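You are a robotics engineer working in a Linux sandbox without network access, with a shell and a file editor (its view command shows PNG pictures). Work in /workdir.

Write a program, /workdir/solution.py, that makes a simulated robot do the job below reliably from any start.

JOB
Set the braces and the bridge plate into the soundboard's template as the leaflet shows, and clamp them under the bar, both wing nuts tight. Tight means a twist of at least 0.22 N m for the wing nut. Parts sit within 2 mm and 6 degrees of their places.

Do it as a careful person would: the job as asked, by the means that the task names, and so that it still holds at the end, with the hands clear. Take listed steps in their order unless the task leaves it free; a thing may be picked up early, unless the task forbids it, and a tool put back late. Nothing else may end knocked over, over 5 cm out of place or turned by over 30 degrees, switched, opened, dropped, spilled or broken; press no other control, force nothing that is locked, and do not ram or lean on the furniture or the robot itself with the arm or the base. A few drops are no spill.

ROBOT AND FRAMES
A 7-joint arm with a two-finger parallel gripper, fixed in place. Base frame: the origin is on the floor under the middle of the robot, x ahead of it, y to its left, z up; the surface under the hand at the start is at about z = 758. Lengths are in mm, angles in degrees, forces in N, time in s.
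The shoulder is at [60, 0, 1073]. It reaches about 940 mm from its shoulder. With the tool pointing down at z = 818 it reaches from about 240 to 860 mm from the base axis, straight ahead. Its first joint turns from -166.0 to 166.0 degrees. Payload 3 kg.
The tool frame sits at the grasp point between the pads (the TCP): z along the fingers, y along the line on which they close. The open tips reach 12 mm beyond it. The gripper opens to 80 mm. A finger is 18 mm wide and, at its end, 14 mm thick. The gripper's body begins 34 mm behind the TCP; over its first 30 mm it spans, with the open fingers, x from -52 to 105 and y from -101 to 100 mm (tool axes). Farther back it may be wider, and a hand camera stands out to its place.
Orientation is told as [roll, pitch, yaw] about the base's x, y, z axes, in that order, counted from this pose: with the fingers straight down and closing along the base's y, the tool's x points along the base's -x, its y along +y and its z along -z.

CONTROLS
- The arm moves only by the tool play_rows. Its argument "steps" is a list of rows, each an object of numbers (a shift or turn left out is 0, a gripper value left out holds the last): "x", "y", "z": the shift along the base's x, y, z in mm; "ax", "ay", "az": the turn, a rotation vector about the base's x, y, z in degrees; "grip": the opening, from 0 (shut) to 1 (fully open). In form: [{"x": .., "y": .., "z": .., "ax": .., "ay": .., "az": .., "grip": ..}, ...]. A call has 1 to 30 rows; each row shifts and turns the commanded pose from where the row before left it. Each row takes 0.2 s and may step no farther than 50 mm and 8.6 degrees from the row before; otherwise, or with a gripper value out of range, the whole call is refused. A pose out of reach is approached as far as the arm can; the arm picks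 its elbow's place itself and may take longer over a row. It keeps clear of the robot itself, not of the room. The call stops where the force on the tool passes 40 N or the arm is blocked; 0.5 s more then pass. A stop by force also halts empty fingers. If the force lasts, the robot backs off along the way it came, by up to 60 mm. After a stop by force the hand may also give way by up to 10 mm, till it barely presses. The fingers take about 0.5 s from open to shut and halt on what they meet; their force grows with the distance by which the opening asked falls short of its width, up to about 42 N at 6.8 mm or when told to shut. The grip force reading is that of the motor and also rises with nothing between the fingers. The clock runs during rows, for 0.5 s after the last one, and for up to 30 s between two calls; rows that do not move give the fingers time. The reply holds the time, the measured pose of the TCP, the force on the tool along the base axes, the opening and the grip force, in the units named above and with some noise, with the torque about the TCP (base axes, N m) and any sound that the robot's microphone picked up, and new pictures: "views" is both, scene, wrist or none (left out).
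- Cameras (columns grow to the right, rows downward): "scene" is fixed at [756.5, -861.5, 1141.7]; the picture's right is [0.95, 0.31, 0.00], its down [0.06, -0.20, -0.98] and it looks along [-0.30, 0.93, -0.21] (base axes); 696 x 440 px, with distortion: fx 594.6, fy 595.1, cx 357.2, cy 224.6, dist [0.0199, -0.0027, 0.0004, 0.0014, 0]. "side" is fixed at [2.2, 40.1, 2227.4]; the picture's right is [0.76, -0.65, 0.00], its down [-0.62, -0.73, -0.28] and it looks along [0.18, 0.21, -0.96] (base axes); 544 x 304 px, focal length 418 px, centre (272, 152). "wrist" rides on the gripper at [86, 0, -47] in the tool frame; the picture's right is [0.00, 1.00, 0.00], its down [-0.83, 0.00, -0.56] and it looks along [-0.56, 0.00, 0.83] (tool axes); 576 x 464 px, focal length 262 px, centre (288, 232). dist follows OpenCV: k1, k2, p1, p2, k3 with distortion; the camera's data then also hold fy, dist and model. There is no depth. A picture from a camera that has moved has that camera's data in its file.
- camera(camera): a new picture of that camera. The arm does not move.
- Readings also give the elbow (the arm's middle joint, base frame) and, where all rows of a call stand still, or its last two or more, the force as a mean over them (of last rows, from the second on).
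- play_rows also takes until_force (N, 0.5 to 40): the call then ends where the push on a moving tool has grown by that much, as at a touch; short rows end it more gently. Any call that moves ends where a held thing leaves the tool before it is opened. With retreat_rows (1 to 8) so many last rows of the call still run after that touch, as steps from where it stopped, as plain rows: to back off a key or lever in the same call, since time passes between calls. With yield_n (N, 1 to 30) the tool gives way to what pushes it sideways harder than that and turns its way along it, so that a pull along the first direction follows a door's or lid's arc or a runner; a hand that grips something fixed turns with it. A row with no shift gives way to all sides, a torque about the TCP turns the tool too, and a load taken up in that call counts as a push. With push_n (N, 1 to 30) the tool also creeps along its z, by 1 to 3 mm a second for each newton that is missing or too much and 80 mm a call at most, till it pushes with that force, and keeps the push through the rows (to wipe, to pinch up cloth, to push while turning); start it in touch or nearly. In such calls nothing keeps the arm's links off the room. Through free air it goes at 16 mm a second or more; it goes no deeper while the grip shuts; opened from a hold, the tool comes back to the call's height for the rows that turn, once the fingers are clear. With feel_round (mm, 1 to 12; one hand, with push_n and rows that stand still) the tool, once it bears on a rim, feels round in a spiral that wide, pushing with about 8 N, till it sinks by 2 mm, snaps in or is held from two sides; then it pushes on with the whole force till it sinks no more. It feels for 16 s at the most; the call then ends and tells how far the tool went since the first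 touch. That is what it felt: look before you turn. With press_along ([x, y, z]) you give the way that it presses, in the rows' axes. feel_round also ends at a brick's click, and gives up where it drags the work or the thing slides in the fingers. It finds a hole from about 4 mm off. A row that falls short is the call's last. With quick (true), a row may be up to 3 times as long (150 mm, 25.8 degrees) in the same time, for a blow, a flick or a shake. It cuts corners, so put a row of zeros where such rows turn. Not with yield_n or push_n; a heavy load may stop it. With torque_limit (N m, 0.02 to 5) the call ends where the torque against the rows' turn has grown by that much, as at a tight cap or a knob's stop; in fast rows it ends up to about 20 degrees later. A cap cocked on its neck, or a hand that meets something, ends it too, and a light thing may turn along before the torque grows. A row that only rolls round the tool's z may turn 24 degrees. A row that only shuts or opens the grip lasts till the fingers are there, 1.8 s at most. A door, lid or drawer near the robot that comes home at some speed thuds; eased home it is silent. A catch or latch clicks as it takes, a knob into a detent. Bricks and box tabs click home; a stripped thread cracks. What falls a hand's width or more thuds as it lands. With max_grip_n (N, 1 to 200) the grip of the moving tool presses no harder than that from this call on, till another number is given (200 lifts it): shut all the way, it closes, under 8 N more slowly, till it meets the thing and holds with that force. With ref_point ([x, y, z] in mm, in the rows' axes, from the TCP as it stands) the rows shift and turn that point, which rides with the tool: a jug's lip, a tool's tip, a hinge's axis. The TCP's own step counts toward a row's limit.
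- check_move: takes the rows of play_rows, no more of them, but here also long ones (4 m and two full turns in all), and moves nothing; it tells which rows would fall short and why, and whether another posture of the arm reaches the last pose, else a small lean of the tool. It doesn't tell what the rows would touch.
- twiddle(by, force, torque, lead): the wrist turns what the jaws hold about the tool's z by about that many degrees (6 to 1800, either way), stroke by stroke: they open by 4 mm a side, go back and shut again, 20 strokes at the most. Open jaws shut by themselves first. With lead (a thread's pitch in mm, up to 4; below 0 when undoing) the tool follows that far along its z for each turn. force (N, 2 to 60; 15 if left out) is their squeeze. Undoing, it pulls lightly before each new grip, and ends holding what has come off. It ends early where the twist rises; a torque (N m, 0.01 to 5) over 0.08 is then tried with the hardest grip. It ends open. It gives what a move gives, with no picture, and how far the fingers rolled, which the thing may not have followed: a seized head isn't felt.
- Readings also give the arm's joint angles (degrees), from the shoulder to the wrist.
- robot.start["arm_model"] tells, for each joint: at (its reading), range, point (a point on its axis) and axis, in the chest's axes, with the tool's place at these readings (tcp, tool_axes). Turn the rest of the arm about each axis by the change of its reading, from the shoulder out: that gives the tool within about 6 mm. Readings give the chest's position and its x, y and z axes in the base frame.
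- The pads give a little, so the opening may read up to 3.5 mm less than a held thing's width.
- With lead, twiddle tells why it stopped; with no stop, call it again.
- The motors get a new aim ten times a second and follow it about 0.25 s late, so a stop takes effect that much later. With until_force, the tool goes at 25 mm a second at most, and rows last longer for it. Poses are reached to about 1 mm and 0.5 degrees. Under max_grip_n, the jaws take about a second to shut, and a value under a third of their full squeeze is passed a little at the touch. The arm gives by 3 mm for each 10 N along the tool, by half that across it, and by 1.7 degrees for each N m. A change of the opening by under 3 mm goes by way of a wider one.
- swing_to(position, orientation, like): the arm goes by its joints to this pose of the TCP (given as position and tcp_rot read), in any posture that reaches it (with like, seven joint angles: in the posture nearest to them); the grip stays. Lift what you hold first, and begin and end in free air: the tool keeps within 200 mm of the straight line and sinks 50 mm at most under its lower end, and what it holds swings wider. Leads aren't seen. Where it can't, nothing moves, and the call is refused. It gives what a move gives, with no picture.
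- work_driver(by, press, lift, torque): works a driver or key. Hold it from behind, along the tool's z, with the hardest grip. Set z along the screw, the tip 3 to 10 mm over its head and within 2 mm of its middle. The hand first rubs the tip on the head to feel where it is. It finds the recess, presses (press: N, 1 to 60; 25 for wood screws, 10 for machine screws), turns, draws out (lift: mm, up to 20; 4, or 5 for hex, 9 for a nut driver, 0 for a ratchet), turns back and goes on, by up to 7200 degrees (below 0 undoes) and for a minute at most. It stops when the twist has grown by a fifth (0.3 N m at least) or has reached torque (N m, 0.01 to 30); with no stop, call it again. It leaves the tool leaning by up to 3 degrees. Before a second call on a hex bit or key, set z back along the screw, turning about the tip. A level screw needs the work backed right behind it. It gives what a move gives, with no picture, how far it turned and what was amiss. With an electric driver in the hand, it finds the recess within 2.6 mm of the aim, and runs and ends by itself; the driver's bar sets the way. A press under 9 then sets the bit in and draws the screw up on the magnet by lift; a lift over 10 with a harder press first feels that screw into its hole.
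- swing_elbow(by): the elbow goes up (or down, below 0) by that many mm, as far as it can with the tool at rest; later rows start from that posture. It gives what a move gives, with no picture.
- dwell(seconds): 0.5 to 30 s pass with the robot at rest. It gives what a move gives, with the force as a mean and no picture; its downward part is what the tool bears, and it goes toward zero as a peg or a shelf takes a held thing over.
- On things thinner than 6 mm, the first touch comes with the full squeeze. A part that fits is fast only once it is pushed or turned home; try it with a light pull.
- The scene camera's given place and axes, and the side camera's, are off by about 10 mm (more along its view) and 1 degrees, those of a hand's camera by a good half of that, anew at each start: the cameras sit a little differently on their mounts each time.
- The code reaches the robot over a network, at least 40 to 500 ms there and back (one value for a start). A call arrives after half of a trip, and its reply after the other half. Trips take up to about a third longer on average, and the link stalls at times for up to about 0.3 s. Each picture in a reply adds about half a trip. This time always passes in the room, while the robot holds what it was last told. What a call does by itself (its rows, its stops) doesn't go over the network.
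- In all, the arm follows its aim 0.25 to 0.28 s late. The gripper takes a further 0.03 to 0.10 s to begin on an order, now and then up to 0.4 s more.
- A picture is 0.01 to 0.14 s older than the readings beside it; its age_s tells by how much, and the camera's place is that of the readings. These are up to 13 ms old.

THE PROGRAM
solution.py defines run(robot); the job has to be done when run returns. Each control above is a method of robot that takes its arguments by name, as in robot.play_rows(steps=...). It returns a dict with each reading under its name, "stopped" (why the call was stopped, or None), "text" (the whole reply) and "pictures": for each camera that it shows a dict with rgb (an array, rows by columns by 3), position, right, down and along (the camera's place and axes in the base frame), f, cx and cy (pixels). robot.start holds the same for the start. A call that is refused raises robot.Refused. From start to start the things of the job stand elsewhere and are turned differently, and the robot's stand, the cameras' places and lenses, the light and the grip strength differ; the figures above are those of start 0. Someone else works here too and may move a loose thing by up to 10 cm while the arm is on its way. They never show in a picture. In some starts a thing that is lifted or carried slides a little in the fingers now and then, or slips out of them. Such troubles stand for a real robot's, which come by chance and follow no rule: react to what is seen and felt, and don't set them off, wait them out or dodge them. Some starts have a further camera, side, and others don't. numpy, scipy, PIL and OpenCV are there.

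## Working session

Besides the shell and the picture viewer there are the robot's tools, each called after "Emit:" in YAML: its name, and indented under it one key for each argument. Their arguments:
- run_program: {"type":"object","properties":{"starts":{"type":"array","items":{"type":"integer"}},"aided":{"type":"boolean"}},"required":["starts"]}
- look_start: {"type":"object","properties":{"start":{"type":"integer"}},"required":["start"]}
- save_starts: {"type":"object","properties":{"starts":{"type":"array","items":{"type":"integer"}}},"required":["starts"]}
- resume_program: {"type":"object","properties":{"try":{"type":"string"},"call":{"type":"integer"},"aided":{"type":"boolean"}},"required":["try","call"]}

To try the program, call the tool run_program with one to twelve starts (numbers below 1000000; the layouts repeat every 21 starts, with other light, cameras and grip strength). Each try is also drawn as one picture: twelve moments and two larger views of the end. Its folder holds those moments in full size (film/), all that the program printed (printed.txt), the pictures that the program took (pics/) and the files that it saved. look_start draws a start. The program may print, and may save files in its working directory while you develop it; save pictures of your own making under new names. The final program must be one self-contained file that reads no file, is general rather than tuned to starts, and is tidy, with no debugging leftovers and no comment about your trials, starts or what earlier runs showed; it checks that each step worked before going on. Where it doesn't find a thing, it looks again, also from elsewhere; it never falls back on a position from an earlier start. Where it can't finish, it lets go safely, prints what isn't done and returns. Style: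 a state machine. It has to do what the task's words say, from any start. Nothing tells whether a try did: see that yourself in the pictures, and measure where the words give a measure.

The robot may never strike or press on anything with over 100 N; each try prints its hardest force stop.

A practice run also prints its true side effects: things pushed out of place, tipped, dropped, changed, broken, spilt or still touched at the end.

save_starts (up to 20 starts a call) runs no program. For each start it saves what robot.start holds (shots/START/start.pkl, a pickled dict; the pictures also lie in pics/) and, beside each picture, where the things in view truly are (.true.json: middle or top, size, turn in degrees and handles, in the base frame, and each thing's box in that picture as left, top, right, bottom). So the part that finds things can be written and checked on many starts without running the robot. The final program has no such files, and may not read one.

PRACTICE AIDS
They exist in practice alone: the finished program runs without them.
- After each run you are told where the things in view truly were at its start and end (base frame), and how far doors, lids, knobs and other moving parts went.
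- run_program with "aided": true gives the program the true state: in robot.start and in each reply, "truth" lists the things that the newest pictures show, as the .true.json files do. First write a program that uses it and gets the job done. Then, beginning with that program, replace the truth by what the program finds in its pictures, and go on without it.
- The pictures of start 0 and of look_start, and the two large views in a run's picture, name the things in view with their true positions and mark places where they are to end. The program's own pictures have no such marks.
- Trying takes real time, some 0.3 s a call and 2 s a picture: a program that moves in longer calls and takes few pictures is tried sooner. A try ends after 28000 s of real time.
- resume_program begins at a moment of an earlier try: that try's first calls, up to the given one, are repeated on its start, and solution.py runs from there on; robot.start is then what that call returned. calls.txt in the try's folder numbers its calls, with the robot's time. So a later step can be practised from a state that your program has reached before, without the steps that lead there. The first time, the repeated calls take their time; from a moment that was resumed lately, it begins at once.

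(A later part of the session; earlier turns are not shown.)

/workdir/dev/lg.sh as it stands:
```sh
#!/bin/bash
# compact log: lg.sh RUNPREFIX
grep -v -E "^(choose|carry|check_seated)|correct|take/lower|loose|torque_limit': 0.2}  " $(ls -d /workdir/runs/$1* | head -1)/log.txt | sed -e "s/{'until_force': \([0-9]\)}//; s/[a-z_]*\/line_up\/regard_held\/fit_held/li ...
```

Emit:
run_program:
  starts: [4,7,15,18]

```text
start 4: the program ran to its end; ended at 1116 s after 544 calls; force stops 0; side effects: none; picture: runs/023_start4/film.png
truly, at the start (base frame, mm): red-marked cross brace middle [187.0, 668.0, 748.0], turned 44.0 degrees; blue-marked cross brace middle [162.0, 698.0, 748.0], turned 41.0 degrees; wide shoulder brace middle [115.0, 797.0, 748.0], turned 72.0 degrees; long tone bar middle [15.0, 644.0, 748.0], turned -129.0 degrees; short tone bar middle [701.0, 92.0, 748.0], turned -48.0 degrees; finger brace middle [727.0, 352.0, 746.0], turned 174.0 degrees; finger brace middle [681.0, 531.0, 746.0], turned -144.0 degrees; finger brace middle [504.0, 146.0, 746.0], turned -13.0 degrees; finger brace middle [493.0, 198.0, 746.0], turned 41.0 degrees; flat neck graft middle [594.0, 100.0, 744.0], turned -37.0 degrees; bridge plate middle [629.0, 272.0, 756.0], turned 59.0 degrees; clamp bar middle [245.0, 369.0, 749.0], turned -43.0 degrees; wing nut middle [756.0, 418.0, 750.0], turned -138.0 degrees; wing nut middle [409.0, 169.0, 750.0], turned 18.0 degrees
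truly, at the end (base frame, mm): red-marked cross brace middle [375.0, 479.0, 768.0], turned 0.0 degrees; blue-marked cross brace middle [405.0, 509.0, 768.0], turned -90.0 degrees; wide shoulder brace middle [482.0, 403.0, 768.0], turned 45.0 degrees; long tone bar middle [328.0, 565.0, 768.0], turned 60.0 degrees; short tone bar middle [290.0, 574.0, 768.0], turned 63.0 degrees; finger brace middle [305.0, 447.0, 767.0], turned -89.0 degrees; finger brace middle [345.0, 448.0, 767.0], turned -90.0 degrees; finger brace middle [436.0, 578.0, 767.0], turned 0.0 degrees; finger brace middle [436.0, 538.0, 767.0], turned 0.0 degrees; flat neck graft middle [501.0, 383.0, 765.0], turned 45.0 degrees; bridge plate middle [359.0, 525.0, 763.0], turned -45.0 degrees; clamp bar middle [392.0, 492.0, 785.0], turned -45.0 degrees; wing nut middle [535.0, 349.0, 804.0], turned -46.0 degrees; wing nut middle [250.0, 634.0, 804.0], turned 166.0 degrees; bridge plate rest middle [630.0, 272.0, 747.0], turned -31.0 degrees; leaflet middle [520.0, 768.0, 873.0], turned -32.0 degrees
carry: the part has left the hand
take: the finger brace is not where it was
carry: the part has left the hand

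start 7: the program ran to its end; ended at 4407 s after 1488 calls; force stops 0; side effects: none; picture: runs/023_start7/film.png
truly, at the start (base frame, mm): red-marked cross brace middle [293.0, 635.0, 748.0], turned -121.0 degrees; blue-marked cross brace middle [276.0, 766.0, 748.0], turned 64.0 degrees; wide shoulder brace middle [89.0, 657.0, 748.0], turned -51.0 degrees; long tone bar middle [189.0, 836.0, 748.0], turned 23.0 degrees; short tone bar middle [435.0, 207.0, 748.0], turned 138.0 degrees; finger brace middle [780.0, 38.0, 746.0], turned 125.0 degrees; finger brace middle [648.0, 17.0, 746.0], turned -135.0 degrees; finger brace middle [715.0, 206.0, 746.0], turned 7.0 degrees; finger brace middle [621.0, 92.0, 746.0], turned 74.0 degrees; flat neck graft middle [739.0, 135.0, 744.0], turned 42.0 degrees; bridge plate middle [775.0, 283.0, 756.0], turned 52.0 degrees; clamp bar middle [382.0, 325.0, 749.0], turned -45.0 degrees; wing nut middle [823.0, 309.0, 750.0], turned -35.0 degrees; wing nut middle [672.0, 275.0, 750.0], turned 68.0 degrees
truly, at the end (base frame, mm): red-marked cross brace middle [236.0, 539.0, 748.0], turned -125.0 degrees; blue-marked cross brace middle [502.0, 475.0, 768.0], turned -99.0 degrees; wide shoulder brace middle [588.0, 367.0, 768.0], turned -135.0 degrees; long tone bar middle [434.0, 529.0, 768.0], turned 60.0 degrees; short tone bar middle [397.0, 538.0, 768.0], turned 63.0 degrees; finger brace middle [543.0, 503.0, 767.0], turned -180.0 degrees; finger brace middle [411.0, 412.0, 767.0], turned -90.0 degrees; finger brace middle [451.0, 412.0, 767.0], turned 90.0 degrees; finger brace middle [543.0, 543.0, 767.0], turned -180.0 degrees; flat neck graft middle [607.0, 348.0, 765.0], turned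 45.0 degrees; bridge plate middle [463.0, 490.0, 763.0], turned -45.0 degrees; clamp bar middle [384.0, 322.0, 749.0], turned -45.0 degrees; wing nut middle [823.0, 309.0, 750.0], turned -35.0 degrees; wing nut middle [672.0, 275.0, 750.0], turned 68.0 degrees; leaflet middle [721.0, 652.0, 873.0], turned -53.0 degrees
seat: the blue-marked cross brace does not go into its place
seat: the blue-marked cross brace does not go into its place
seat: the blue-marked cross brace does not go into its place
seat: the blue-marked cross brace does not go into its place
seat: the blue-marked cross brace does not go into its place
seat: the blue-marked cross brace does not go into its place
seat: the blue-marked cross brace does not go into its place
seat: the blue-marked cross brace does not go into its place
seat: the blue-marked cross brace does not go into its place
take: something is in the way of the fingers
take: the finger brace is not where it was
seat: the flat neck graft does not go into its place
seat: the flat neck graft does not go into its place
seat: the flat neck graft does not go into its place
take: the red-marked cross brace is not between the fingers
seat: the red-marked cross brace does not go into its place
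seat: the red-marked cross brace does not go into its place
seat: the red-marked cross brace does not go into its place
seat: the red-marked cross brace does not go into its place
seat: the red-marked cross brace does not go into its place
seat: the red-marked cross brace does not go into its place
seat: the red-marked cross brace does not go into its place
seat: the red-marked cross brace does not go into its place
seat: the red-marked cross brace does not go into its place
seat: the red-marked cross brace does not go into its place
Not done: red-marked cross brace, clamp bar, wing nut, wing nut

start 15: the program ran to its end; ended at 1001 s after 537 calls; force stops 0; side effects: none; picture: runs/023_start15/film.png
truly, at the start (base frame, mm): red-marked cross brace middle [176.0, 727.0, 748.0], turned -117.0 degrees; blue-marked cross brace middle [-88.0, 776.0, 748.0], turned -129.0 degrees; wide shoulder brace middle [-23.0, 624.0, 748.0], turned 147.0 degrees; long tone bar middle [81.0, 833.0, 748.0], turned -156.0 degrees; short tone bar middle [504.0, 221.0, 748.0], turned 152.0 degrees; finger brace middle [525.0, 87.0, 746.0], turned 103.0 degrees; finger brace middle [603.0, 405.0, 746.0], turned 140.0 degrees; finger brace middle [352.0, 169.0, 746.0], turned 61.0 degrees; finger brace middle [551.0, 134.0, 746.0], turned -65.0 degrees; flat neck graft middle [440.0, 128.0, 744.0], turned -47.0 degrees; bridge plate middle [601.0, 291.0, 756.0], turned 61.0 degrees; clamp bar middle [219.0, 221.0, 749.0], turned 134.0 degrees; wing nut middle [646.0, 184.0, 750.0], turned -142.0 degrees; wing nut middle [638.0, 66.0, 750.0], turned 103.0 degrees; leaflet middle [498.0, 654.0, 873.0], turned -43.0 degrees; bridge plate rest middle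 [601.0, 291.0, 747.0], turned -29.0 degrees
truly, at the end (base frame, mm): red-marked cross brace middle [269.0, 443.0, 768.0], turned 0.0 degrees; blue-marked cross brace middle [299.0, 473.0, 768.0], turned -90.0 degrees; wide shoulder brace middle [375.0, 367.0, 768.0], turned 45.0 degrees; long tone bar middle [222.0, 530.0, 768.0], turned 60.0 degrees; short tone bar middle [184.0, 538.0, 768.0], turned -117.0 degrees; finger brace middle [331.0, 543.0, 767.0], turned 180.0 degrees; finger brace middle [240.0, 413.0, 767.0], turned 90.0 degrees; finger brace middle [200.0, 413.0, 767.0], turned 90.0 degrees; finger brace middle [330.0, 503.0, 767.0], turned 0.0 degrees; flat neck graft middle [395.0, 348.0, 765.0], turned -135.0 degrees; bridge plate middle [253.0, 490.0, 763.0], turned -45.0 degrees; clamp bar middle [286.0, 456.0, 785.0], turned 135.0 degrees; wing nut middle [144.0, 599.0, 804.0], turned -31.0 degrees; wing nut middle [429.0, 313.0, 804.0], turned 140.0 degrees; leaflet middle [498.0, 654.0, 873.0], turned -43.0 degrees
take: the wing nut is not where it was

start 18: the program ran to its end; ended at 1300 s after 457 calls; force stops 0; side effects: none; picture: runs/023_start18/film.png
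truly, at the start (base frame, mm): red-marked cross brace middle [574.0, 378.0, 748.0], turned 4.0 degrees; blue-marked cross brace middle [561.0, 432.0, 748.0], turned 5.0 degrees; wide shoulder brace middle [553.0, 522.0, 748.0], turned -148.0 degrees; long tone bar middle [543.0, 622.0, 748.0], turned -179.0 degrees; short tone bar middle [494.0, -197.0, 748.0], turned 8.0 degrees; finger brace middle [383.0, -162.0, 746.0], turned -90.0 degrees; finger brace middle [405.0, -237.0, 746.0], turned 160.0 degrees; finger brace middle [388.0, -57.0, 746.0], turned 83.0 degrees; finger brace middle [591.0, -233.0, 746.0], turned 85.0 degrees; flat neck graft middle [561.0, -333.0, 744.0], turned 166.0 degrees; bridge plate middle [675.0, -213.0, 756.0], turned 9.0 degrees; clamp bar middle [391.0, 263.0, 749.0], turned 90.0 degrees; wing nut middle [797.0, -113.0, 750.0], turned 60.0 degrees; wing nut middle [376.0, 12.0, 750.0], turned -2.0 degrees; bridge plate rest middle [675.0, -213.0, 747.0], turned -81.0 degrees; tone knob middle [425.0, -460.0, 749.0], turned -90.0 degrees
truly, at the end (base frame, mm): red-marked cross brace middle [553.0, 124.0, 768.0], turned -45.0 degrees; blue-marked cross brace middle [596.0, 123.0, 768.0], turned -135.0 degrees; wide shoulder brace middle [553.0, 522.0, 748.0], turned -148.0 degrees; long tone bar middle [543.0, 622.0, 748.0], turned -179.0 degrees; short tone bar middle [494.0, -197.0, 748.0], turned 8.0 degrees; finger brace middle [383.0, -162.0, 746.0], turned -90.0 degrees; finger brace middle [405.0, -237.0, 746.0], turned 160.0 degrees; finger brace middle [388.0, -57.0, 746.0], turned 83.0 degrees; finger brace middle [591.0, -233.0, 746.0], turned 85.0 degrees; flat neck graft middle [561.0, -333.0, 744.0],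 turned 166.0 degrees; bridge plate middle [575.0, 168.0, 763.0], turned -90.0 degrees; clamp bar middle [391.0, 263.0, 749.0], turned 90.0 degrees; wing nut middle [797.0, -113.0, 750.0], turned 60.0 degrees; wing nut middle [376.0, 12.0, 750.0], turned -2.0 degrees
slide_clear: the top of the long tone bar is not felt
slide_clear: the top of the long tone bar is not felt
slide_clear: the top of the long tone bar is not felt
slide_clear: the top of the long tone bar is not felt
slide_clear: the top of the long tone bar is not felt
slide_clear: the top of the long tone bar is not felt
slide_clear: the top of the long tone bar is not felt
slide_clear: the top of the long tone bar is not felt
slide_clear: the top of the long tone bar is not felt
slide_clear: the top of the long tone bar is not felt
slide_clear: the top of the long tone bar is not felt
Not done: long tone bar, short tone bar, finger brace, finger brace, finger brace, finger brace, flat neck graft, wide shoulder brace, clamp bar, wing nut, wing nut
```

```bash
cd /workdir; dev/lg.sh 023_start7 | head -90
```

```text
find_board bridge plate t 0.0 pic 1
calibrate bridge plate t 0.0 pic 1
survey bridge plate t 17.9 pic 6
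 part [317.79 72.47 14. ] 7 grasp (([-10. , 0. , 14.2]), 180, ([0., 0.]), 36, (9.4)) 
take bridge plate t 43.6 pic 13
 fit take/hover bridge plate [ 0.56 -0.14 0. 0. 0. 0.27] 0.87 pics [13]
 play take/come_down/lower [-0.41 -1.33 -1.05 0.17 -0.11 0.21] F [-0.28 -1.13 -0.6 ] gap 36.2
seat bridge plate t 80.4 pic 14
 play seat/lower in row 6: TOUCH [-0.58 -0.11 1. -0.24 -0.15 0.08] F [ 1.84 -0.14 0.3 ] gap 22.6
 fit check_seated bridge plate [-0.19 0.2 -0.4 0.13 0.11 0.4 ] 0.93 pics [14, 15]
 part [-271.73 -18.92 0. ] -76 grasp (([-40. , 0. , 17.7]), 180, ([0., 0.]), 20, (2.4)) 
take red-marked cross brace t 93.3 pic 16
 fit take/hover red-marked c [ 0.48 0.18 0. 0. 0. -0.03] 0.61 pics [16]
 play take/come_down/lower [ 0.78 0.02 -0.26 -0.05 -0.2 -0.1 ] F [0.35 0.64 0.3 ] gap 19.7
seat red-marked cross brace t 117.3 pic 17
 play seat/lower in row 7: TOUCH [ 0.47 -0.33 -0.1 -0.17 0.06 -0.08] F [ 0.14 -0. 0.8 ] gap 7.0
 fit check_seated red-marked c [-0.3 -0.66 -0.13 -0.6 0.14 0.09] 0.83 pics [17, 18]
 part [-376.86 62.13 0. ] 109 grasp (([-60. , 0. , 17.7]), 180, ([0., 0.]), 20, (5.0)) 
take blue-marked cross brace t 130.9 pic 19
 fit take/hover blue-marked [ 0.02 -0.51 0. 0. 0. 0.08] 0.63 pics [19]
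 play take/come_down/lower [-0.75 0.78 -0.41 -0.26 -0.1 0.15] F [ 0.28 -0. 0.3 ] gap 20.2
seat blue-marked cross brace t 157.3 pic 20
 play seat/lower in row 12: TOUCH [-0.37 0.15 7.1 -0.08 0.1 0.06] F [-0.42 -0.14 0.1 ] gap 7.2
 play seat/press {'push_n': 8, 'press_along': [0, 0, -1], 'feel_round': 3} [-0.58 0.5 1. -0.5 0.1 -0.14] F [0.13 0.16 7.09] gap 7.2
 play seat/lower in row 3: TOUCH [-0.58 0.65 1.1 -0.5 0.1 -0.24] F [1.06 1.62 1.1 ] gap 7.2
 play seat/press {'push_n': 8, 'press_along': [0, 0, -1], 'feel_round': 3} [-0.44 0.5 1. -0.5 0.39 -0.74] F [0.66 0.59 7.3 ] gap 7.2
 play seat/lower in row 9: TOUCH [-0.02 -0.34 11.5 -0.22 -0.04 -0.04] F [-0.07 0.21 1.2 ] gap 7.2
 play seat/press {'push_n': 8, 'press_along': [0, 0, -1], 'feel_round': 3} in row 2: SANK [ 0.41 -0.35 4.5 -1.21 -1.31 -0.34] F [ 0.49 -0.14 4.83] gap 7.2
 play seat/lower in row 3: TOUCH [ 0.41 -0.49 4.5 -1.21 -1.31 -0.34] F [-0.64 0.07 0.4 ] gap 7.2
 play seat/press {'push_n': 8, 'press_along': [0, 0, -1], 'feel_round': 3} in row 2: SANK [-0.87 0.65 2.3 -0.22 -1.17 -0.23] F [-0.27 0.38 7.59] gap 7.2
 play seat/lower in row 2: TOUCH [-0.79 0.58 2.3 -0.29 -1.1 -0.33] F [1.06 0.35 1.5 ] gap 7.2
 play seat/press {'push_n': 8, 'press_along': [0, 0, -1], 'feel_round': 3} in row 2: SANK [-1.15 2.06 2.5 0.07 -1.03 -0.03] F [ 0.32 -0.78 7.79] gap 7.2
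 play seat/lower in row 12: TOUCH [-0.51 0.15 5.5 -0. 0.03 -0.14] F [1.27 0.71 0. ] gap 7.2
 play seat/press {'push_n': 8, 'press_along': [0, 0, -1], 'feel_round': 3} [-1.43 1.92 2.5 -0.57 -0.67 -0.24] F [-0.21 0.04 7.03] gap 7.2
 play seat/lower in row 3: TOUCH [-1.57 1.64 2.6 -0.57 -0.67 -0.24] F [ 1.13 -0.28 1.9 ] gap 7.2
 play seat/press {'push_n': 8, 'press_along': [0, 0, -1], 'feel_round': 3} in row 2: SANK [-0.3 1.07 2.8 -0.43 -0.53 -1.04] F [ 1.03 -1.27 7.4 ] gap 7.2
 TROUBLE the blue-marked cross brace does not go into its place
recover blue-marked cross brace t 256.6 pic 20
 play recover/clear_hand/lower in row 11: TOUCH [-0.11 -0.75 4.2 -0.17 -0.39 -0.04] F [-0.14 0.57 0.6 ] gap 7.2
search blue-marked cross brace t 276.1 pic 20
 trace blue-marked from [-376.34 61.53 1.3 ] to [-376.34 61.53 1.3 ] 109 -> [-376.48 62.11 -0.19] [ -0.35 0.05 109.03] 0.89 pics [20, 21, 22]
 fit search/pick_up_trail blue-marked [0. 0. 0. 0. 0. 0.] 0.0 pics [20, 21, 22]
 part [-376.48 62.11 -0.19] 109 grasp (([-60. , 0. , 17.7]), 180, ([0., 0.]), 20, (5.0)) 
take blue-marked cross brace t 290.5 pic 23
 fit take/hover blue-marked [ 0.12 -0.1 0. 0. -0. -0.01] 0.63 pics [23]
 play take/come_down/lower [ 1.15 0.24 0.37 -0.14 -0.22 -0.15] F [ 0.49 -0.5 0.9 ] gap 19.9
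seat blue-marked cross brace t 324.0 pic 24
 play seat/lower in row 13: TOUCH [-0.6 0.93 4.86 -0.14 -0.19 -0.03] F [-0.85 0.57 1.7 ] gap 7.0
 play seat/press {'push_n': 8, 'press_along': [0, 0, -1], 'feel_round': 3} [-0.6 0.08 1.66 0.49 -0.83 -0.43] F [0.28 0.06 7.21] gap 7.0
 play seat/lower in row 3: TOUCH [-0.53 -0.27 2.16 0.56 -0.9 -0.33] F [-0.49 4.17 0.8 ] gap 7.0
 play seat/press {'push_n': 8, 'press_along': [0, 0, -1], 'feel_round': 3} in row 2: SANK [-0.67 1.15 2.16 -0.07 -0.55 -0.93] F [0.11 1.12 7.94] gap 7.0
 play seat/lower in row 14: TOUCH [-0.04 0.37 1.86 -0.14 -0.19 -0.03] F [-0.5 -0.21 -0.1 ] gap 7.0
 play seat/press {'push_n': 8, 'press_along': [0, 0, -1], 'feel_round': 3} [-0.11 0.58 1.86 0.27 -0.91 -1.33] F [0.77 0.18 7.36] gap 7.0
 play seat/lower in row 13: TOUCH [ 0.46 -0.13 4.46 -0.07 -0.55 0.17] F [ 0.21 0.49 -0.6 ] gap 7.0
 play seat/press {'push_n': 8, 'press_along': [0, 0, -1], 'feel_round': 3} [-0.46 0.23 1.66 -0.35 -0.83 0.27] F [-0.18 -0.11 7. ] gap 7.0
 fit check_seated blue-marked [ 1. 0.18 3.99 0.72 -2.19 0.18] 0.84 pics [24, 25]
search blue-marked cross brace t 411.6 pic 26
 trace blue-marked from [-3.18 21.53 23.03] to [-3.18 21.53 23.03] -45 -> [-3. 17.86 30.41] [ 0.93 -5.74 -46.41] 0.21 pics [26, 27, 28]
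 fit search/pick_up_trail blue-marked [ 1.04 0.08 4.13 0.35 -2.28 0.15] 0.85 pics [26, 27, 28]
survey blue-marked cross brace t 421.3 pic 29
 trace blue-marked from [-3.18 21.53 23.03] to [-3.18 21.53 23.03] -45 -> [-32.04 49.62 35.34] [ -7.37 0.79 135.51] 0.41 pics [37, 39, 32]
 fit survey/pick_up_trail blue-marked [ 1.25 -0.06 4.13 0.97 -2.27 0.15] 0.76 pics [37, 39, 32]
 trace blue-marked from [ 582.02 -150.15 0. ] to [ 582.02 -150.15 0. ] 170 -> [589.38 -92.91 6.38] [-11.46 -1.94 2.64] 0.21 pics [30, 31, 29]
 fit survey/pick_up_trail blue-marked [-5.11 -0.39 0.95 1.78 0.14 0.26] 0.48 pics [30, 31, 29]
 trace blue-marked from [588.45 -79.14 0. ] to [588.45 -79.14 0. ] 170 -> [578.67 -95.57 11.34] [-11.97 1.66 4.2 ] 0.14 pics [30, 31, 29]
 fit survey/pick_up_trail blue-marked [-5.11 -0.39 0.95 1.78 0.14 0.26] 0.48 pics [30, 31, 29]
 trace blue-marked from [589.3 -28.36 0. ] to [589.3 -28.36 0. ] 170 -> [644.89 -32.63 0.04] [ -2.54 2.62 -72.27] 0.19 pics [31, 30, 29]
 fit survey/pick_up_trail blue-marked [-5.11 -0.39 0.95 1.78 0.14 0.26] 0.48 pics [31, 30, 29]
 trace blue-marked from [596.11 59.44 0. ] to [596.11 59.44 0. ] 170 -> [638.53 9.31 -1.77] [ 1.01 -1.62 118.79] LYING 0.15 pics [31, 30, 32]
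 fit survey/pick_up_trail blue-marked [ 3.06 -0.58 4.74 -2.26 -3.47 0.76] 0.42 pics [31, 30, 32]
 trace blue-marked from [-230. -130. 24.] to [-130. -10. 24.] 170 -> [-107.04 -72.82 26.36] [ 8.93 -1.2 -72.26] LYING 0.12 pics [36, 35, 37]
 fit survey/pick_up_trail blue-marked [1.57 0.61 0.71 1.58 0.27 0.52] 0.42 pics [36, 35, 37]
 trace blue-marked from [-230. 10. 24.] to [-130. 130. 24.] 170 -> [-148.24 122.03 24.29] [-18.68 -1.76 72.29] LYING 0.14 pics [36, 37, 35]
 fit survey/pick_up_trail blue-marked [1.57 0.61 0.71 1.58 0.27 0.52] 0.42 pics [36, 37, 35]
 trace blue-marked from [-110. -130. 24.] to [-10. -10. 24.] 170 -> [-3.64 22.69 29.42] [ 6.4 -5.98 -45.34] 0.54 pics [36, 37, 38]
 fit survey/pick_up_trail blue-marked [1.58 0.56 0.88 1.96 0.1 0.43] 0.4 pics [36, 37, 38]
 part [-3.64 22.69 29.42] -45 grasp (([ 0. , 0. , 17.7]), 180, ([0., 0.]), 20, (0.0)) 
take blue-marked cross brace t 467.7 pic 40
 fit take/hover blue-marked [-1.74 0.8 0. -0. -0. 0.47] 0.52 pics [40]
 play take/come_down/lower [-0.79 0.28 1.05 -0.13 0.29 -0.17] F [-0.07 -0.07 -0.7 ] gap 19.9
seat blue-marked cross brace t 511.0 pic 41
 play seat/lower in row 3: TOUCH [ 0.82 0.22 18.98 -0.01 0.27 0.07] F [ 0.14 0.14 -0.7 ] gap 7.1
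 play seat/press {'push_n': 8, 'press_along': [0, 0, -1], 'feel_round': 3} in row 2: SANK [-2.35 3.55 3.88 -1.35 -1.36 -0.13] F [-1.36 1.01 4.91] gap 7.1
 play seat/lower in row 2: TOUCH [-2.35 3.69 3.88 -1.35 -1.36 -0.13] F [-0.07 0.35 0. ] gap 7.1
 play seat/press {'push_n': 8, 'press_along': [0, 0, -1], 'feel_round': 3} [-2.92 3.27 3.48 -0.96 -2.2 -1.41] F [-0.12 0.02 7.36] gap 7.2
 play seat/lower in row 8: TOUCH [-0.45 0.08 12.78 -0.22 0.05 0.07] F [ 0.35 0.35 -0.2 ] gap 7.2
 play seat/press {'push_n': 8, 'press_along': [0, 0, -1], 'feel_round': 3} [ 3.01 -3.81 9.98 -0.43 -0.16 0.17] F [ 0.24 -0.27 7.11] gap 7.2
 play seat/lower in row 3: TOUCH [ 2.87 -3.81 10.18 -0.29 -0.16 0.27] F [2.62 1.48 0.9 ] gap 7.2
 play seat/press {'push_n': 8, 'press_along': [0, 0, -1], 'feel_round': 3} [ 2.8 -1.48 10.28 -0.93 0.62 0.97] F [0.37 0.11 7.56] gap 7.2
 play seat/lower in row 9: TOUCH [-0.31 0.36 9.98 0.2 -0.37 0.07] F [-0.57 -0.14 0.4 ] gap 7.2
```

```bash
cd /workdir; grep -n -A14 "^choose long" runs/023_start18/log.txt | head -50 | cut -c1-260
```

```text
52:choose long tone bar t 217.5 pic 22
53-   part [-500.82  -32.13    0.  ] -89 grasp None slide (0.0, 0.0, array([0., 0.]), array([ 46.95, -93.92])) cpu 16
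54-slide_clear long tone bar t 217.5 pic 22
55-   fit slide_clear/hover long tone ba [-0.26 -0.89  0.    0.    0.   -0.19] 0.87 pics [22]
56-   play slide_clear/come_near/correct {'until_force': 5}  [182.19  53.19  57.44  -0.05   0.61 -16.41] F [-0.3 -0.1  0.5] T [-0.05, 0.0, -0.03] gap 0.1
57-   play slide_clear/come_near/correct {'until_force': 5}  [181.29  52.49  54.44   0.28   0.76 -16.41] F [ 0.1 -0.3  0.2] T [-0.03, 0.02, -0.02] gap 0.1
58-   play slide_clear/come_near/correct {'until_force': 5}  [178.49  50.98  50.54   0.17   1.49 -16.11] F [ 0.1 -0.2  0.2] T [0.0, 0.02, 0.0] gap 0.1
59-   play slide_clear/lower {'until_force': 2}  [180.09  50.28  64.78   0.16   1.39 -16.61] F [-0.1 -0.7 -0.5] T [-0.03, 0.02, 0.0] gap 0.1
60-  TROUBLE the top of the long tone bar is not felt
61-recover long tone bar t 260.8 pic 23
62-survey long tone bar t 262.9 pic 23
63-   loose [('wing n', 108, -199, 0, 89), ('flat n', 454, -14, 0, -105), ('finger', 178, -187, 0, -6), ('finger', 358, -170, 0, 70), ('short ', 318, -81, 0, -82), ('finger', 282, -191, 0, 0), ('finger', 354, 16, 0, -5), ('wing n', 233, 222, 0, 146), ('wide s'
64:choose long tone bar t 313.2 pic 34
65-   part [-500.62  -31.84    0.  ] -89 grasp None slide (0.0, 0.0, array([0., 0.]), array([ 46.83, -93.98])) cpu 20
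66-slide_clear long tone bar t 313.2 pic 34
67-   fit slide_clear/hover long tone ba [ 0.04 -0.6   0.    0.    0.    0.05] 0.9 pics [34]
68-   play slide_clear/come_near/correct {'until_force': 5}  [150.21 -36.23  48.81   0.96   1.5   -9.45] F [-0.2 -0.   1. ] T [-0.02, 0.02, 0.02] gap 0.1
69-   play slide_clear/come_near/correct {'until_force': 5}  [149.41 -35.93  47.71   0.79   1.91  -9.45] F [ 0.2 -0.2  0.2] T [0.01, -0.02, 0.0] gap 0.1
70-   play slide_clear/come_near/correct {'until_force': 5}  [148.41 -35.33  47.81   0.79   1.91  -9.45] F [ 0.3 -0.2  0.3] T [-0.02, 0.01, -0.01] gap 0.1
71-   play slide_clear/lower {'until_force': 2}  [151.11 -36.43  46.82   1.2    2.19  -8.96] F [0.1 0.4 0.2] T [-0.03, -0.01, 0.01] gap 0.1
72-  TROUBLE the top of the long tone bar is not felt
73-recover long tone bar t 372.6 pic 35
74-survey long tone bar t 375.0 pic 35
75-   loose [('wing n', 109, -199, 0, 88), ('wing n', 234, 221, 0, 149), ('flat n', 454, -14, 0, 75), ('finger', 354, 17, 0, -5), ('finger', 358, -170, 0, 70), ('finger', 282, -191, 0, 0), ('short ', 318, -81, 0, -82), ('wide s', -401, -22, 0, -58), ('finger',
76:choose long tone bar t 424.8 pic 46
77-   part [-500.83  -31.56    0.  ] -89 grasp None slide (0.0, 0.0, array([0., 0.]), array([  51.36, -102.9 ])) cpu 16
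78-slide_clear long tone bar t 424.8 pic 46
79-   fit slide_clear/hover long tone ba [ 0.33 -0.55  0.    0.    0.    0.04] 0.9 pics [46]
80-   play slide_clear/come_near/correct {'until_force': 5}  [147.97 -35.93  45.82   0.81   2.15  -9.08] F [0.2 0.6 0.1] T [-0.03, 0.0, 0.0] gap 0.0
81-   play slide_clear/come_near/correct {'until_force': 5}  [146.67 -35.33  44.42   1.04   2.84  -8.59] F [-0.9  0.8 -0.4] T [0.0, -0.01, 0.0] gap 0.0
82-   play slide_clear/come_near/correct {'until_force': 5}  [146.57 -35.43  44.42   1.04   2.84  -8.59] F [-0.5 -0.4  0.3] T [0.04, 0.01, -0.04] gap 0.0
83-   play slide_clear/lower {'until_force': 2}  [148.67 -35.33  45.25   1.06   2.84  -9.09] F [-0.1  0.3 -0.3] T [0.01, 0.0, 0.0] gap 0.0
84-  TROUBLE the top of the long tone bar is not felt
85-recover long tone bar t 472.1 pic 47
86-survey long tone bar t 474.3 pic 47
87-   loose [('wing n', 108, -199, 0, 88), ('wing n', 233, 221, 0, 149), ('flat n', 454, -14, 0, 75), ('short ', 318, -81, 0, -82), ('finger', 358, -170, 0, 70), ('wide s', -401, -22, 0, -58), ('finger', 282, -191, 0, 0), ('clamp ', -142, -184, 0, 0), ('finger
88:choose long tone bar t 523.8 pic 58
89-   part [-500.75  -31.5     0.  ] -89 grasp None slide (0.0, 0.0, array([0., 0.]), array([ 46.97, -93.91])) cpu 14
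90-slide_clear long tone bar t 523.8 pic 58
91-   fit slide_clear/hover long tone ba [ 0.57 -0.05  0.    0.    0.   -0.09] 0.9 pics [58]
92-   play slide_clear/come_near/correct {'until_force': 5}  [145.04 -34.48  44.52   0.96   3.06  -8.58] F [-0.   0.6 -0.5] T [-0.03, 0.0, -0.01] gap 0.0
93-   play slide_clear/come_near/correct {'until_force': 5}  [144.24 -34.78  43.52   0.96   3.06  -8.58] F [-0.3 -0.3  0.7] T [-0.03, 0.03, 0.01] gap 0.0
94-   play slide_clear/come_near/correct {'until_force': 5}  [144.04 -33.68  43.52   0.79   3.57  -8.58] F [0.7 0.2 0.2] T [0.01, 0.02, 0.02] gap 0.0
95-   play slide_clear/lower {'until_force': 2}  [146.04 -35.27  47.14   0.79   3.57  -8.58] F [-0.3  0.9  0.7] T [-0.06, -0.02, 0.02] gap 0.0
96-  TROUBLE the top of the long tone bar is not felt
97-recover long tone bar t 568.0 pic 59
98-survey long tone bar t 570.2 pic 59
99-   loose [('wing n', 108, -199, 0, 89), ('wing n', 234, 221, 0, 149), ('flat n', 454, -14, 0, 75), ('short ', 318, -81, 0, -82), ('finger', 354, 16, 0, -5), ('finger', 358, -170, 0, 70), ('wide s', -401, -22, 0, -58), ('finger', 178, -187, 0, -6), ('finger'
100:choose long tone bar t 619.6 pic 70
101-   part [-501.18  -31.7     0.  ] -89 grasp None slide (0.0, 0.0, array([0., 0.]), array([  51.44, -102.85])) cpu 14
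```

```bash
cd /workdir; for d in runs/016* runs/017* runs/019* runs/020* runs/023*; do [ -f $d/log.txt ] || continue; echo "== $d"; awk '/^take blue/{p=1} /^take long|^slide_clear long/{p=0} p' $d/log.txt | grep -E "seat/|check_seated .*\[" | head -8 | sed -e "s/{[^}]*}//; s/it sank and bears again, or is held from two sides/SANK/; s/ T \[.*//; s/  */ /g" | cut -c1-150; grep -A1 "^choose blue" $d/log.txt | grep part | head -1 | cut -c1-140;  done
```

```text
== runs/016_start12
 fit seat/line_up/regard_held/fit_held blue-marked [-0.09 0.01 -0.33 -0.37 0.18 -0.06] 0.5 pics [27]
 play seat/line_up/correct [ 0.07 -0.79 19.92 0.28 -0.02 0.1 ] F [ 0.5 -1.06 -0.6 ]
 play seat/lower in row 16: TOUCH [-0.14 -0.44 0.02 0.21 -0.09 -0. ] F [-0. 0.28 1.4 ]
 fit check_seated blue-marked [ 0.51 -0.27 0.25 0.04 -0.07 0.03] 0.78 pics [28, 29]
   part [-322.71   17.41    0.  ] 90 grasp (array([ 0. ,  0. , 17.7]), 180, array([0., 0.]), 20, np.float64(0.0)) slide False cpu 0
== runs/016_start4
 fit seat/line_up/regard_held/fit_held blue-marked [-0.14 0.11 0.44 0.08 0.57 0.15] 0.36 pics [25]
 play seat/line_up/correct [-0.29 0.16 20.09 -0.03 0.27 0.11] F [-0.78 -1.2 -0.2 ]
 play seat/lower in row 11: TOUCH [-1.28 0.02 7.79 -0.17 0.27 0.1 ] F [-1.2 0.64 1.2 ]
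 play seat/lower in row 3: TOUCH [-0.01 0.58 0.19 0.11 0.27 -0.07] F [ 0.35 -0.35 1.4 ]
 fit check_seated blue-marked [-0.49 0.08 -0.87 -0.22 0.04 0.02] 0.85 pics [26, 27]
   part [-308.81  -17.03    0.  ] 86 grasp (array([-16.7 ,   0.  ,  18.83]), 180, array([-0., -8.]), 20, np.float64(2.9)) slide False cpu 0
== runs/017_start1
 fit seat/line_up/regard_held/fit_held blue-marked [-0.14 0.15 -0.26 -0.07 0.1 -0.12] 0.38 pics [25]
 fit seat/line_up/regard_held/fit_held blue-marked [-0.18 0.13 -0.3 -0.22 0.13 -0.14] 0.4 pics [25]
 play seat/line_up/correct [-0.38 -0.54 18.66 -0.09 0.5 0.2 ] F [-0.49 -0.21 -0.7 ]
 play seat/lower in row 10: TOUCH [ 0.39 -1.17 7.96 -0.09 0.5 0.2 ] F [-0.42 -0.14 0.7 ]
 fit check_seated blue-marked [-0.56 0.29 -0.59 -0.17 0.12 0.03] 0.89 pics [26, 27]
   part [-319.69 -102.09    0.  ] -88 grasp (array([ 0. ,  0. , 17.7]), 180, array([0., 0.]), 20, np.float64(0.0)) slide False cpu 0
== runs/017_start15
   part [-491.07  -38.21    0.  ] -84 grasp None slide [40.  0.] cpu 8
== runs/017_start20
 fit seat/line_up/regard_held/fit_held blue-marked [-0.01 -0.3 -0.03 -0.13 -0.06 0.18] 0.61 pics [42]
 fit seat/line_up/regard_held/fit_held blue-marked [ 0.06 -0.49 -1.03 -0.25 -0.76 0.28] 0.61 pics [42]
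 play seat/line_up/correct [-0.35 -0.15 19.84 0.07 0.1 0.01] F [-0.5 0.92 -0.5 ]
 play seat/lower in row 5: TOUCH [-0. 1.62 14.94 0.28 0.04 -0.03] F [-1.63 -0.5 0.1 ]
 fit check_seated blue-marked [ 0.37 -0.18 -0.5 -0.54 -0.03 0.23] 0.86 pics [43, 44]
   part [-277.22  -12.31    0.  ] 91 grasp (array([66.64,  0.  , 19.71]), 180, array([ -0., -16.]), 20, np.float64(14.0)) slide False cpu 1
== runs/017_start3
 fit seat/line_up/regard_held/fit_held blue-marked [ 0.17 0.29 0.02 -0.13 0.06 -0.07] 0.51 pics [27]
 fit seat/line_up/regard_held/fit_held blue-marked [ 0.18 0.24 0.05 -0.34 0.05 -0.07] 0.51 pics [27]
 play seat/line_up/correct [ 0.51 0.52 20.55 -0.04 0.41 -0.06] F [ 0.07 -0.35 -0.4 ]
 play seat/lower in row 10: TOUCH [ 0.86 0.73 7.85 -0.04 0.41 -0.06] F [0.71 0. 0.7 ]
 fit check_seated blue-marked [-0.41 -0.4 -0.25 -1.07 0.1 -0.01] 0.89 pics [28, 29]
   part [-316.07  -27.82    0.  ] 96 grasp (array([ 0. ,  0. , 17.7]), 180, array([0., 0.]), 20, np.float64(0.0)) slide False cpu 0
== runs/017_start7
 fit seat/line_up/regard_held/fit_held blue-marked [ 0.54 0.15 0.16 -0.02 -0.01 -0.14] 0.39 pics [25]
 fit seat/line_up/regard_held/fit_held blue-marked [ 0.11 0.08 2.29 -0.13 1.37 -0.13] 0.4 pics [25]
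 play seat/line_up/correct [-0.55 0.07 19.62 0.07 0.22 -0.11] F [-1.7 0.42 0.5 ]
 play seat/lower in row 11: TOUCH [-0.33 -0.85 7.32 0.07 0.22 -0.11] F [ 0.21 0.21 -0.3 ]
 fit check_seated blue-marked [ 0.52 0.49 -0.19 -0.16 0.03 0.04] 0.78 pics [26, 27]
   part [-376.23   59.93    0.  ] 109 grasp (array([-8.36,  0.  , 19.71]), 180, array([ -0., -16.]), 20, np.float64(5.8)) slide False cpu 0
== runs/017_start9
 fit seat/line_up/regard_held/fit_held blue-marked [-0.14 -0.05 -0.02 -0.04 0.02 0.1 ] 0.41 pics [25]
 fit seat/line_up/regard_held/fit_held blue-marked [-0.24 -0.03 0.07 -0.05 0.22 0.09] 0.41 pics [25]
 play seat/line_up/correct [-0.47 0.13 20.11 -0.34 0.1 -0.27] F [ 0.28 -0.99 -0.5 ]
 play seat/lower in row 5: TOUCH [-0.75 -0.15 14.91 -0.34 0.1 -0.27] F [-0.42 0.28 -0.6 ]
 fit check_seated blue-marked [ 0.22 0.49 -0.46 -0.68 0.05 0.04] 0.85 pics [26, 27]
   part [-322.91  -76.23    0.  ] 92 grasp (array([ 0. ,  0. , 17.7]), 180, array([0., 0.]), 20, np.float64(0.0)) slide False cpu 0
== runs/019_start1
 fit seat/line_up/regard_held/fit_held blue-marked [ 0.09 0.17 -0.08 -0.05 -0.14 -0.15] 0.37 pics [25]
 fit seat/line_up/regard_held/fit_held blue-marked [ 0.91 -0.13 -1.85 -0.12 -2.16 0.16] 0.43 pics [25]
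 play seat/lower in row 14: TOUCH [-0.64 1.22 3.64 -0.03 -0.01 -0.1 ] F [ 0.5 -0.78 0.4 ]
 play seat/press in row 2: SANK [-0.36 -0.76 0.24 0.25 -0.01 0. ] F [-0.4 -1.39 7.07]
 fit check_seated blue-marked [ 0.27 -0.69 -0.46 -0.52 0.03 0.01] 0.91 pics [26, 27]
   part [-319.65 -102.44    0.  ] -88 grasp (array([ 0. ,  0. , 17.7]), 180, array([0., 0.]), 20, np.float64(0.0)) slide False cpu 0
== runs/019_start3
 fit seat/line_up/regard_held/fit_held blue-marked [ 0.14 -0.23 0.05 -0. 0.03 0.14] 0.55 pics [27]
 fit seat/line_up/regard_held/fit_held blue-marked [ 0.17 -0.23 0.11 -0.02 -0.01 0.14] 0.55 pics [27]
 play seat/line_up/correct [-0.13 0.55 19.32 -0.12 0.3 0.09] F [-0.43 -0.71 -0.3 ]
 play seat/lower in row 14: TOUCH [-0.63 -0.51 3.22 -0.12 0.16 0.19] F [ 1.91 -0.36 0.8 ]
 play seat/press [-0.56 -0.15 -0.88 -0.11 -0.55 0.29] F [ 0.72 -0.46 7.14]
 fit check_seated blue-marked [ 0.23 0.17 -0.62 0.15 0.02 0. ] 0.86 pics [28, 29]
   part [-316.32  -26.64    0.  ] 96 grasp (array([ 0. ,  0. , 17.7]), 180, array([0., 0.]), 20, np.float64(0.0)) slide False cpu 0
== runs/020_start11
 fit seat/line_up/regard_held/fit_held blue-marked [ 0.18 0.04 -0.16 -0.01 -0.09 0. ] 0.44 pics [25]
 fit seat/line_up/regard_held/fit_held blue-marked [ 0.28 0.07 -0.5 0.01 -0.42 -0.02] 0.44 pics [25]
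 play seat/line_up/correct [ 0.04 0.31 19.97 -0.19 0.29 -0.19] F [-0. -0.3 -0.5]
 play seat/lower in row 11: TOUCH [ 1.04 -0.19 7.87 -0.12 0.22 -0.19] F [ 0.1 1. -0.6]
 play seat/press in row 2: SANK [-0.36 -0.49 -0.13 0.87 0.64 -0.19] F [-0.78 1.55 6.33]
 fit check_seated blue-marked [-0.1 -0.42 -0.7 -0.24 0.04 -0.08] 0.85 pics [26, 27]
   part [-334.35   60.68    0.  ] 78 grasp (array([-10. ,   0. ,  17.7]), 180, array([0., 0.]), 20, np.float64(0.6)) slide False cpu 0
== runs/020_start14
 fit seat/line_up/regard_held/fit_held blue-marked [ 0.05 0.15 0.09 -0.02 -0.22 0.13] 0.37 pics [25]
 fit seat/line_up/regard_held/fit_held blue-marked [ 0.79 0.15 -0.48 -0.15 -2.81 0.01] 0.44 pics [25]
 play seat/line_up/correct [ 0.92 -0.37 20.52 -0.06 0.08 -0.19] F [-0.71 0.14 -0.3 ]
 play seat/line_up/correct [-0.35 0.76 19.62 0.01 0.15 0.31] F [-0.21 0.64 -0.9 ]
 play seat/lower in row 12: TOUCH [-0.35 0.33 6.62 0.01 0.15 0.31] F [-0.42 -0. -0.2 ]
 play seat/press in row 2: SANK [ 0.5 -0.23 -0.18 0.22 0.22 -0.19] F [ 0.89 -1.4 7.19]
 fit check_seated blue-marked [ 0.48 0.12 -0.55 -0.37 -0.04 -0.15] 0.88 pics [26, 27]
   part [-309.79  -19.49    0.  ] 91 grasp (array([-15. ,   0. ,  17.7]), 180, array([0., 0.]), 20, np.float64(0.9)) slide False cpu 0
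== runs/020_start15
 fit seat/line_up/regard_held/fit_held blue-marked [ 0.09 -0.22 0.04 0.13 -0.01 0.07] 0.5 pics [29]
 fit seat/line_up/regard_held/fit_held blue-marked [ 0.61 -0.17 -0.17 0.29 -0.46 0.07] 0.57 pics [29]
 play seat/line_up/correct [-0.97 0.36 20.2 -0.11 0.16 0.07] F [-0.35 0.21 -0.9 ]
 play seat/line_up/correct [-0.12 -0.07 19. 0.25 -0.47 0.07] F [-0.28 -0.28 -0.4 ]
 play seat/lower in row 10: TOUCH [ 0.16 0.5 7.5 0.25 -0.47 -0.03] F [-0.42 0.57 0.5 ]
 play seat/press in row 2: SANK [ 0.09 -0.14 -1.3 -0.1 -0.69 0.27] F [ 0.95 -0.44 6.4 ]
 fit check_seated blue-marked [ 0.2 -0.06 -0.3 0.43 0.06 0.19] 0.85 pics [30, 31]
   part [-491.32  -38.      0.  ] -84 grasp None slide (np.float64(5.0), 0, array([-8.,  0.]), array([39.78,  4.19])) cpu 1
== runs/020_start2
 fit seat/line_up/regard_held/fit_held blue-marked [-0.06 -0. 0.04 -0.08 -0. -0.05] 0.38 pics [29]
 fit seat/line_up/regard_held/fit_held blue-marked [-0.14 -0.05 0.81 -0.15 0.21 -0.04] 0.36 pics [29]
 play seat/line_up/correct [ 0.67 -0.37 20.31 0.23 0.21 -0.35] F [-1.1 0.2 0.4]
 play seat/lower in row 9: TOUCH [ 0.47 -0.77 7.91 0.23 0.21 -0.35] F [-0.4 0.2 0.3]
 play seat/press in row 2: SANK [ 0.27 0.53 -0.39 0.73 1.13 0.31] F [-0.35 -0.41 7.18]
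 fit check_seated blue-marked [-0. 0.23 -0.46 0.45 0.08 0.19] 0.78 pics [30, 31]
   part [-272.39   52.86    0.  ] 90 grasp (array([-1.7 ,  0.  , 18.83]), 180, array([-0., -8.]), 20, np.float64(2.0)) slide False cpu 0
== runs/020_start4
== runs/020_start7
 fit seat/line_up/regard_held/fit_held blue-marked [ 0.18 -0. 0.06 0.01 0.09 0.13] 0.39 pics [25]
 fit seat/line_up/regard_held/fit_held blue-marked [-0.27 -0.09 2.23 -0.07 1.83 0.17] 0.4 pics [25]
 play seat/line_up/correct [-0.54 0.58 19.69 -0.25 0.02 -0.36] F [-0.35 0.07 -0.3 ]
 play seat/lower in row 16: TOUCH [-0.26 1. -0.31 -0.25 0.02 -0.36] F [-0.78 -1.06 0.3 ]
 fit check_seated blue-marked [-0.63 0.34 -0.63 0.08 0.05 -0.17] 0.8 pics [26, 27]
   part [-376.66   61.42    0.  ] 109 grasp (array([-8.36,  0.  , 19.71]), 180, array([ -0., -16.]), 20, np.float64(5.9)) slide False cpu 0
== runs/023_start15
 play seat/line_up/correct [ 0.66 -0.41 20.92 -0.04 -0.16 -0.12] F [-0.35 -0.07 -0.9 ]
 play seat/line_up/correct [-0.33 0.01 19.32 0.03 0.33 0.18] F [-0.14 0.57 -0.3 ]
 play seat/lower in row 15: TOUCH [ 0.24 -0.55 -0.38 0.03 0.33 0.18] F [-0.5 -0.49 0.5 ]
 fit check_seated blue-marked [ 0.61 -0.31 -0.51 -0.04 0.11 0.09] 0.87 pics [24, 25]
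   part [-491.1   -37.95    0.  ] -84 grasp None slide (np.float64(10.014435400623311), 0, array([-16.,   0.]), array([44.77,  4.72])) cpu 2
== runs/023_start18
 play seat/line_up/correct [ 0.03 0.99 19.9 -0.17 -0.06 -0.18] F [-0.3 -0.2 0.8]
 play seat/lower in row 11: TOUCH [ 1.33 0.79 7.4 -0.17 -0.06 -0.18] F [-0.2 0.4 0.7]
 play seat/press in row 2: SANK [-0.07 1.09 4.6 0.05 -0.41 1.02] F [-0.7 0.86 7.59]
 play seat/lower in row 2: TOUCH [-0.07 1.09 4.6 0.12 -0.34 1.02] F [ 0.1 -1.4 0.7]
 play seat/press in row 2: SANK [ 0.53 -0.81 -0.5 1.04 1. -0.38] F [0.17 0.33 7.35]
 fit check_seated blue-marked [ 0.33 -0.11 -0.33 0.11 0.06 -0.12] 0.87 pics [20, 21]
   part [-311.29  -14.33    0.  ] 95 grasp (array([-30. ,   0. ,  17.7]), 180, array([0., 0.]), 20, np.float64(1.8)) slide False cpu 0
== runs/023_start4
 play seat/line_up/correct [-0.26 0.17 20.4 -0.01 -0.02 -0.17] F [-0.28 0.14 -0.4 ]
 play seat/lower in row 10: TOUCH [-1.25 -0.26 7.7 -0.01 -0.02 -0.17] F [ 0.28 -0.14 0.2 ]
 play seat/press [-0.68 0.73 -0.9 -0.43 -0.31 1.42] F [-0.15 0.18 7.06]
 fit check_seated blue-marked [-0.66 -0.08 -0.99 -0.03 0.02 0.27] 0.87 pics [24, 25]
   part [-308.52  -17.57    0.  ] 86 grasp (array([-10. ,   0. ,  17.7]), 180, array([0., 0.]), 20, np.float64(0.6)) slide False cpu 0
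== runs/023_start7
 play seat/line_up/correct [ 0.26 -0.2 20.6 -0.08 0.1 0.06] F [-0.64 0.21 0.4 ]
 play seat/lower in row 12: TOUCH [-0.37 0.15 7.1 -0.08 0.1 0.06] F [-0.42 -0.14 0.1 ]
 play seat/press [-0.58 0.5 1. -0.5 0.1 -0.14] F [0.13 0.16 7.09]
 play seat/lower in row 3: TOUCH [-0.58 0.65 1.1 -0.5 0.1 -0.24] F [1.06 1.62 1.1 ]
 play seat/press [-0.44 0.5 1. -0.5 0.39 -0.74] F [0.66 0.59 7.3 ]
 play seat/line_up/correct [-0.37 0.72 20.1 -0.22 0.1 -0.14] F [ 0.07 0.21 -0.8 ]
 play seat/lower in row 9: TOUCH [-0.02 -0.34 11.5 -0.22 -0.04 -0.04] F [-0.07 0.21 1.2 ]
 play seat/press in row 2: SANK [ 0.41 -0.35 4.5 -1.21 -1.31 -0.34] F [ 0.49 -0.14 4.83]
   part [-376.86   62.13    0.  ] 109 grasp (array([-60. ,   0. ,  17.7]), 180, array([0., 0.]), 20, np.float64(5.0)) slide False cpu 0
```

```bash
cd /workdir; head -c 1500 runs/023_start18/calls.txt; echo; grep -n "" runs/023_start18/calls.txt | sed -n '70,90p' | cut -c1-300; cat dev/show4.py
```

```text
1 2.5 s play_rows
2 3.4 s play_rows
3 6.6 s play_rows
4 7.7 s play_rows
5 11.1 s play_rows
6 12.0 s play_rows
7 14.1 s play_rows
8 15.0 s play_rows
9 18.2 s play_rows
10 19.2 s play_rows
11 23.7 s play_rows
12 24.7 s play_rows
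13 26.8 s play_rows
14 27.7 s play_rows
15 29.9 s play_rows
16 30.9 s play_rows
17 32.8 s play_rows
18 33.7 s play_rows
19 37.4 s play_rows
20 38.4 s play_rows
21 40.3 s play_rows
22 41.3 s play_rows
23 42.4 s play_rows
24 43.3 s play_rows
25 64.6 s play_rows
26 65.5 s play_rows
27 67.0 s play_rows
28 68.6 s play_rows
29 75.4 s play_rows
30 81.4 s play_rows
31 82.7 s play_rows
32 83.9 s play_rows
33 85.1 s play_rows
34 86.5 s play_rows
35 87.4 s play_rows
36 94.4 s play_rows
37 95.9 s play_rows
38 97.1 s play_rows
39 98.2 s play_rows
40 100.0 s play_rows
41 101.2 s play_rows
42 102.5 s play_rows
43 104.8 s play_rows
44 105.7 s play_rows
45 108.3 s play_rows
46 109.2 s play_rows
47 112.6 s play_rows
48 113.5 s play_rows
49 115.2 s play_rows
50 116.5 s play_rows
51 117.7 s play_rows
52 119.2 s play_rows
53 120.4 s play_rows
54 121.5 s play_rows
55 122.5 s play_rows
56 128.8 s play_rows
57 130.0 s play_rows
58 131.1 s play_rows
59 133.0 s play_rows
60 137.8 s play_rows
61 139.0 s play_rows
62 140.3 s play_rows
63 147.2 s play_rows
64 148.1 s play_rows
65 150.7 s play_rows
66 151.7 s play_rows
67 156.2 s play_rows
68 157.2 s play_rows
69 158.6 s play_rows
70 160.1 s play_rows
71 161.3 s play_rows
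72 162.8 s play_rows
73 164.0 s play_rows
74 165.2 s play_row
70:70 160.1 s play_rows
71:71 161.3 s play_rows
72:72 162.8 s play_rows
73:73 164.0 s play_rows
74:74 165.2 s play_rows
75:75 166.2 s play_rows
76:76 173.2 s play_rows
77:77 178.4 s play_rows
78:78 179.5 s play_rows
79:79 180.7 s play_rows
80:80 183.7 s play_rows
81:81 192.3 s play_rows
82:82 193.5 s play_rows
83:83 208.0 s play_rows
84:84 209.1 s play_rows
85:85 210.5 s play_rows
86:86 212.9 s play_rows
87:87 213.9 s play_rows
88:88 216.5 s play_rows
89:89 217.5 s play_rows
90:90 237.2 s play_rows
# show4.py RUN cols pics : zoomed crops with the fitted model as a wire frame
from load import *
R=Run(sys.argv[1]); ims=[]
for a in sys.argv[3:]:
    i=int(a); v=R.view(i); f=[f for f in R.fits if i in f[5] and 'pick_up' not in f[0]][-1]; t=Thing(KN[f[1]],f[3])
    px=np.clip(v.project(np.concatenate(t.corners)),0,[576,464]); c=(px.min(0)+px.max(0))/2; size=330
    Z=min(4,size/(np.ptp(px,axis=0).max()+20)); M=np.array([[Z,0,size/2-Z*c[0]],[0,Z,size/2-Z*c[1]]])
    im=cv2.warpAffine(bgr(v),M,(size,size),flags=cv2.INTER_CUBIC)
    for p in v.project(apply(t.pose,outline(t,v.eye)[0])): cv2.circle(im,tuple(np.round((M@[*p,1])*16).astype(int).tolist()),24,(255,0,255),-1,cv2.LINE_AA,4)
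    cv2.putText(im,f'{i} {f[1][-6:]} {f[4]:.2f}',(5,20),0,0.6,(0,255,255),2); ims.append(im)
tile(ims,int(sys.argv[2]))
```

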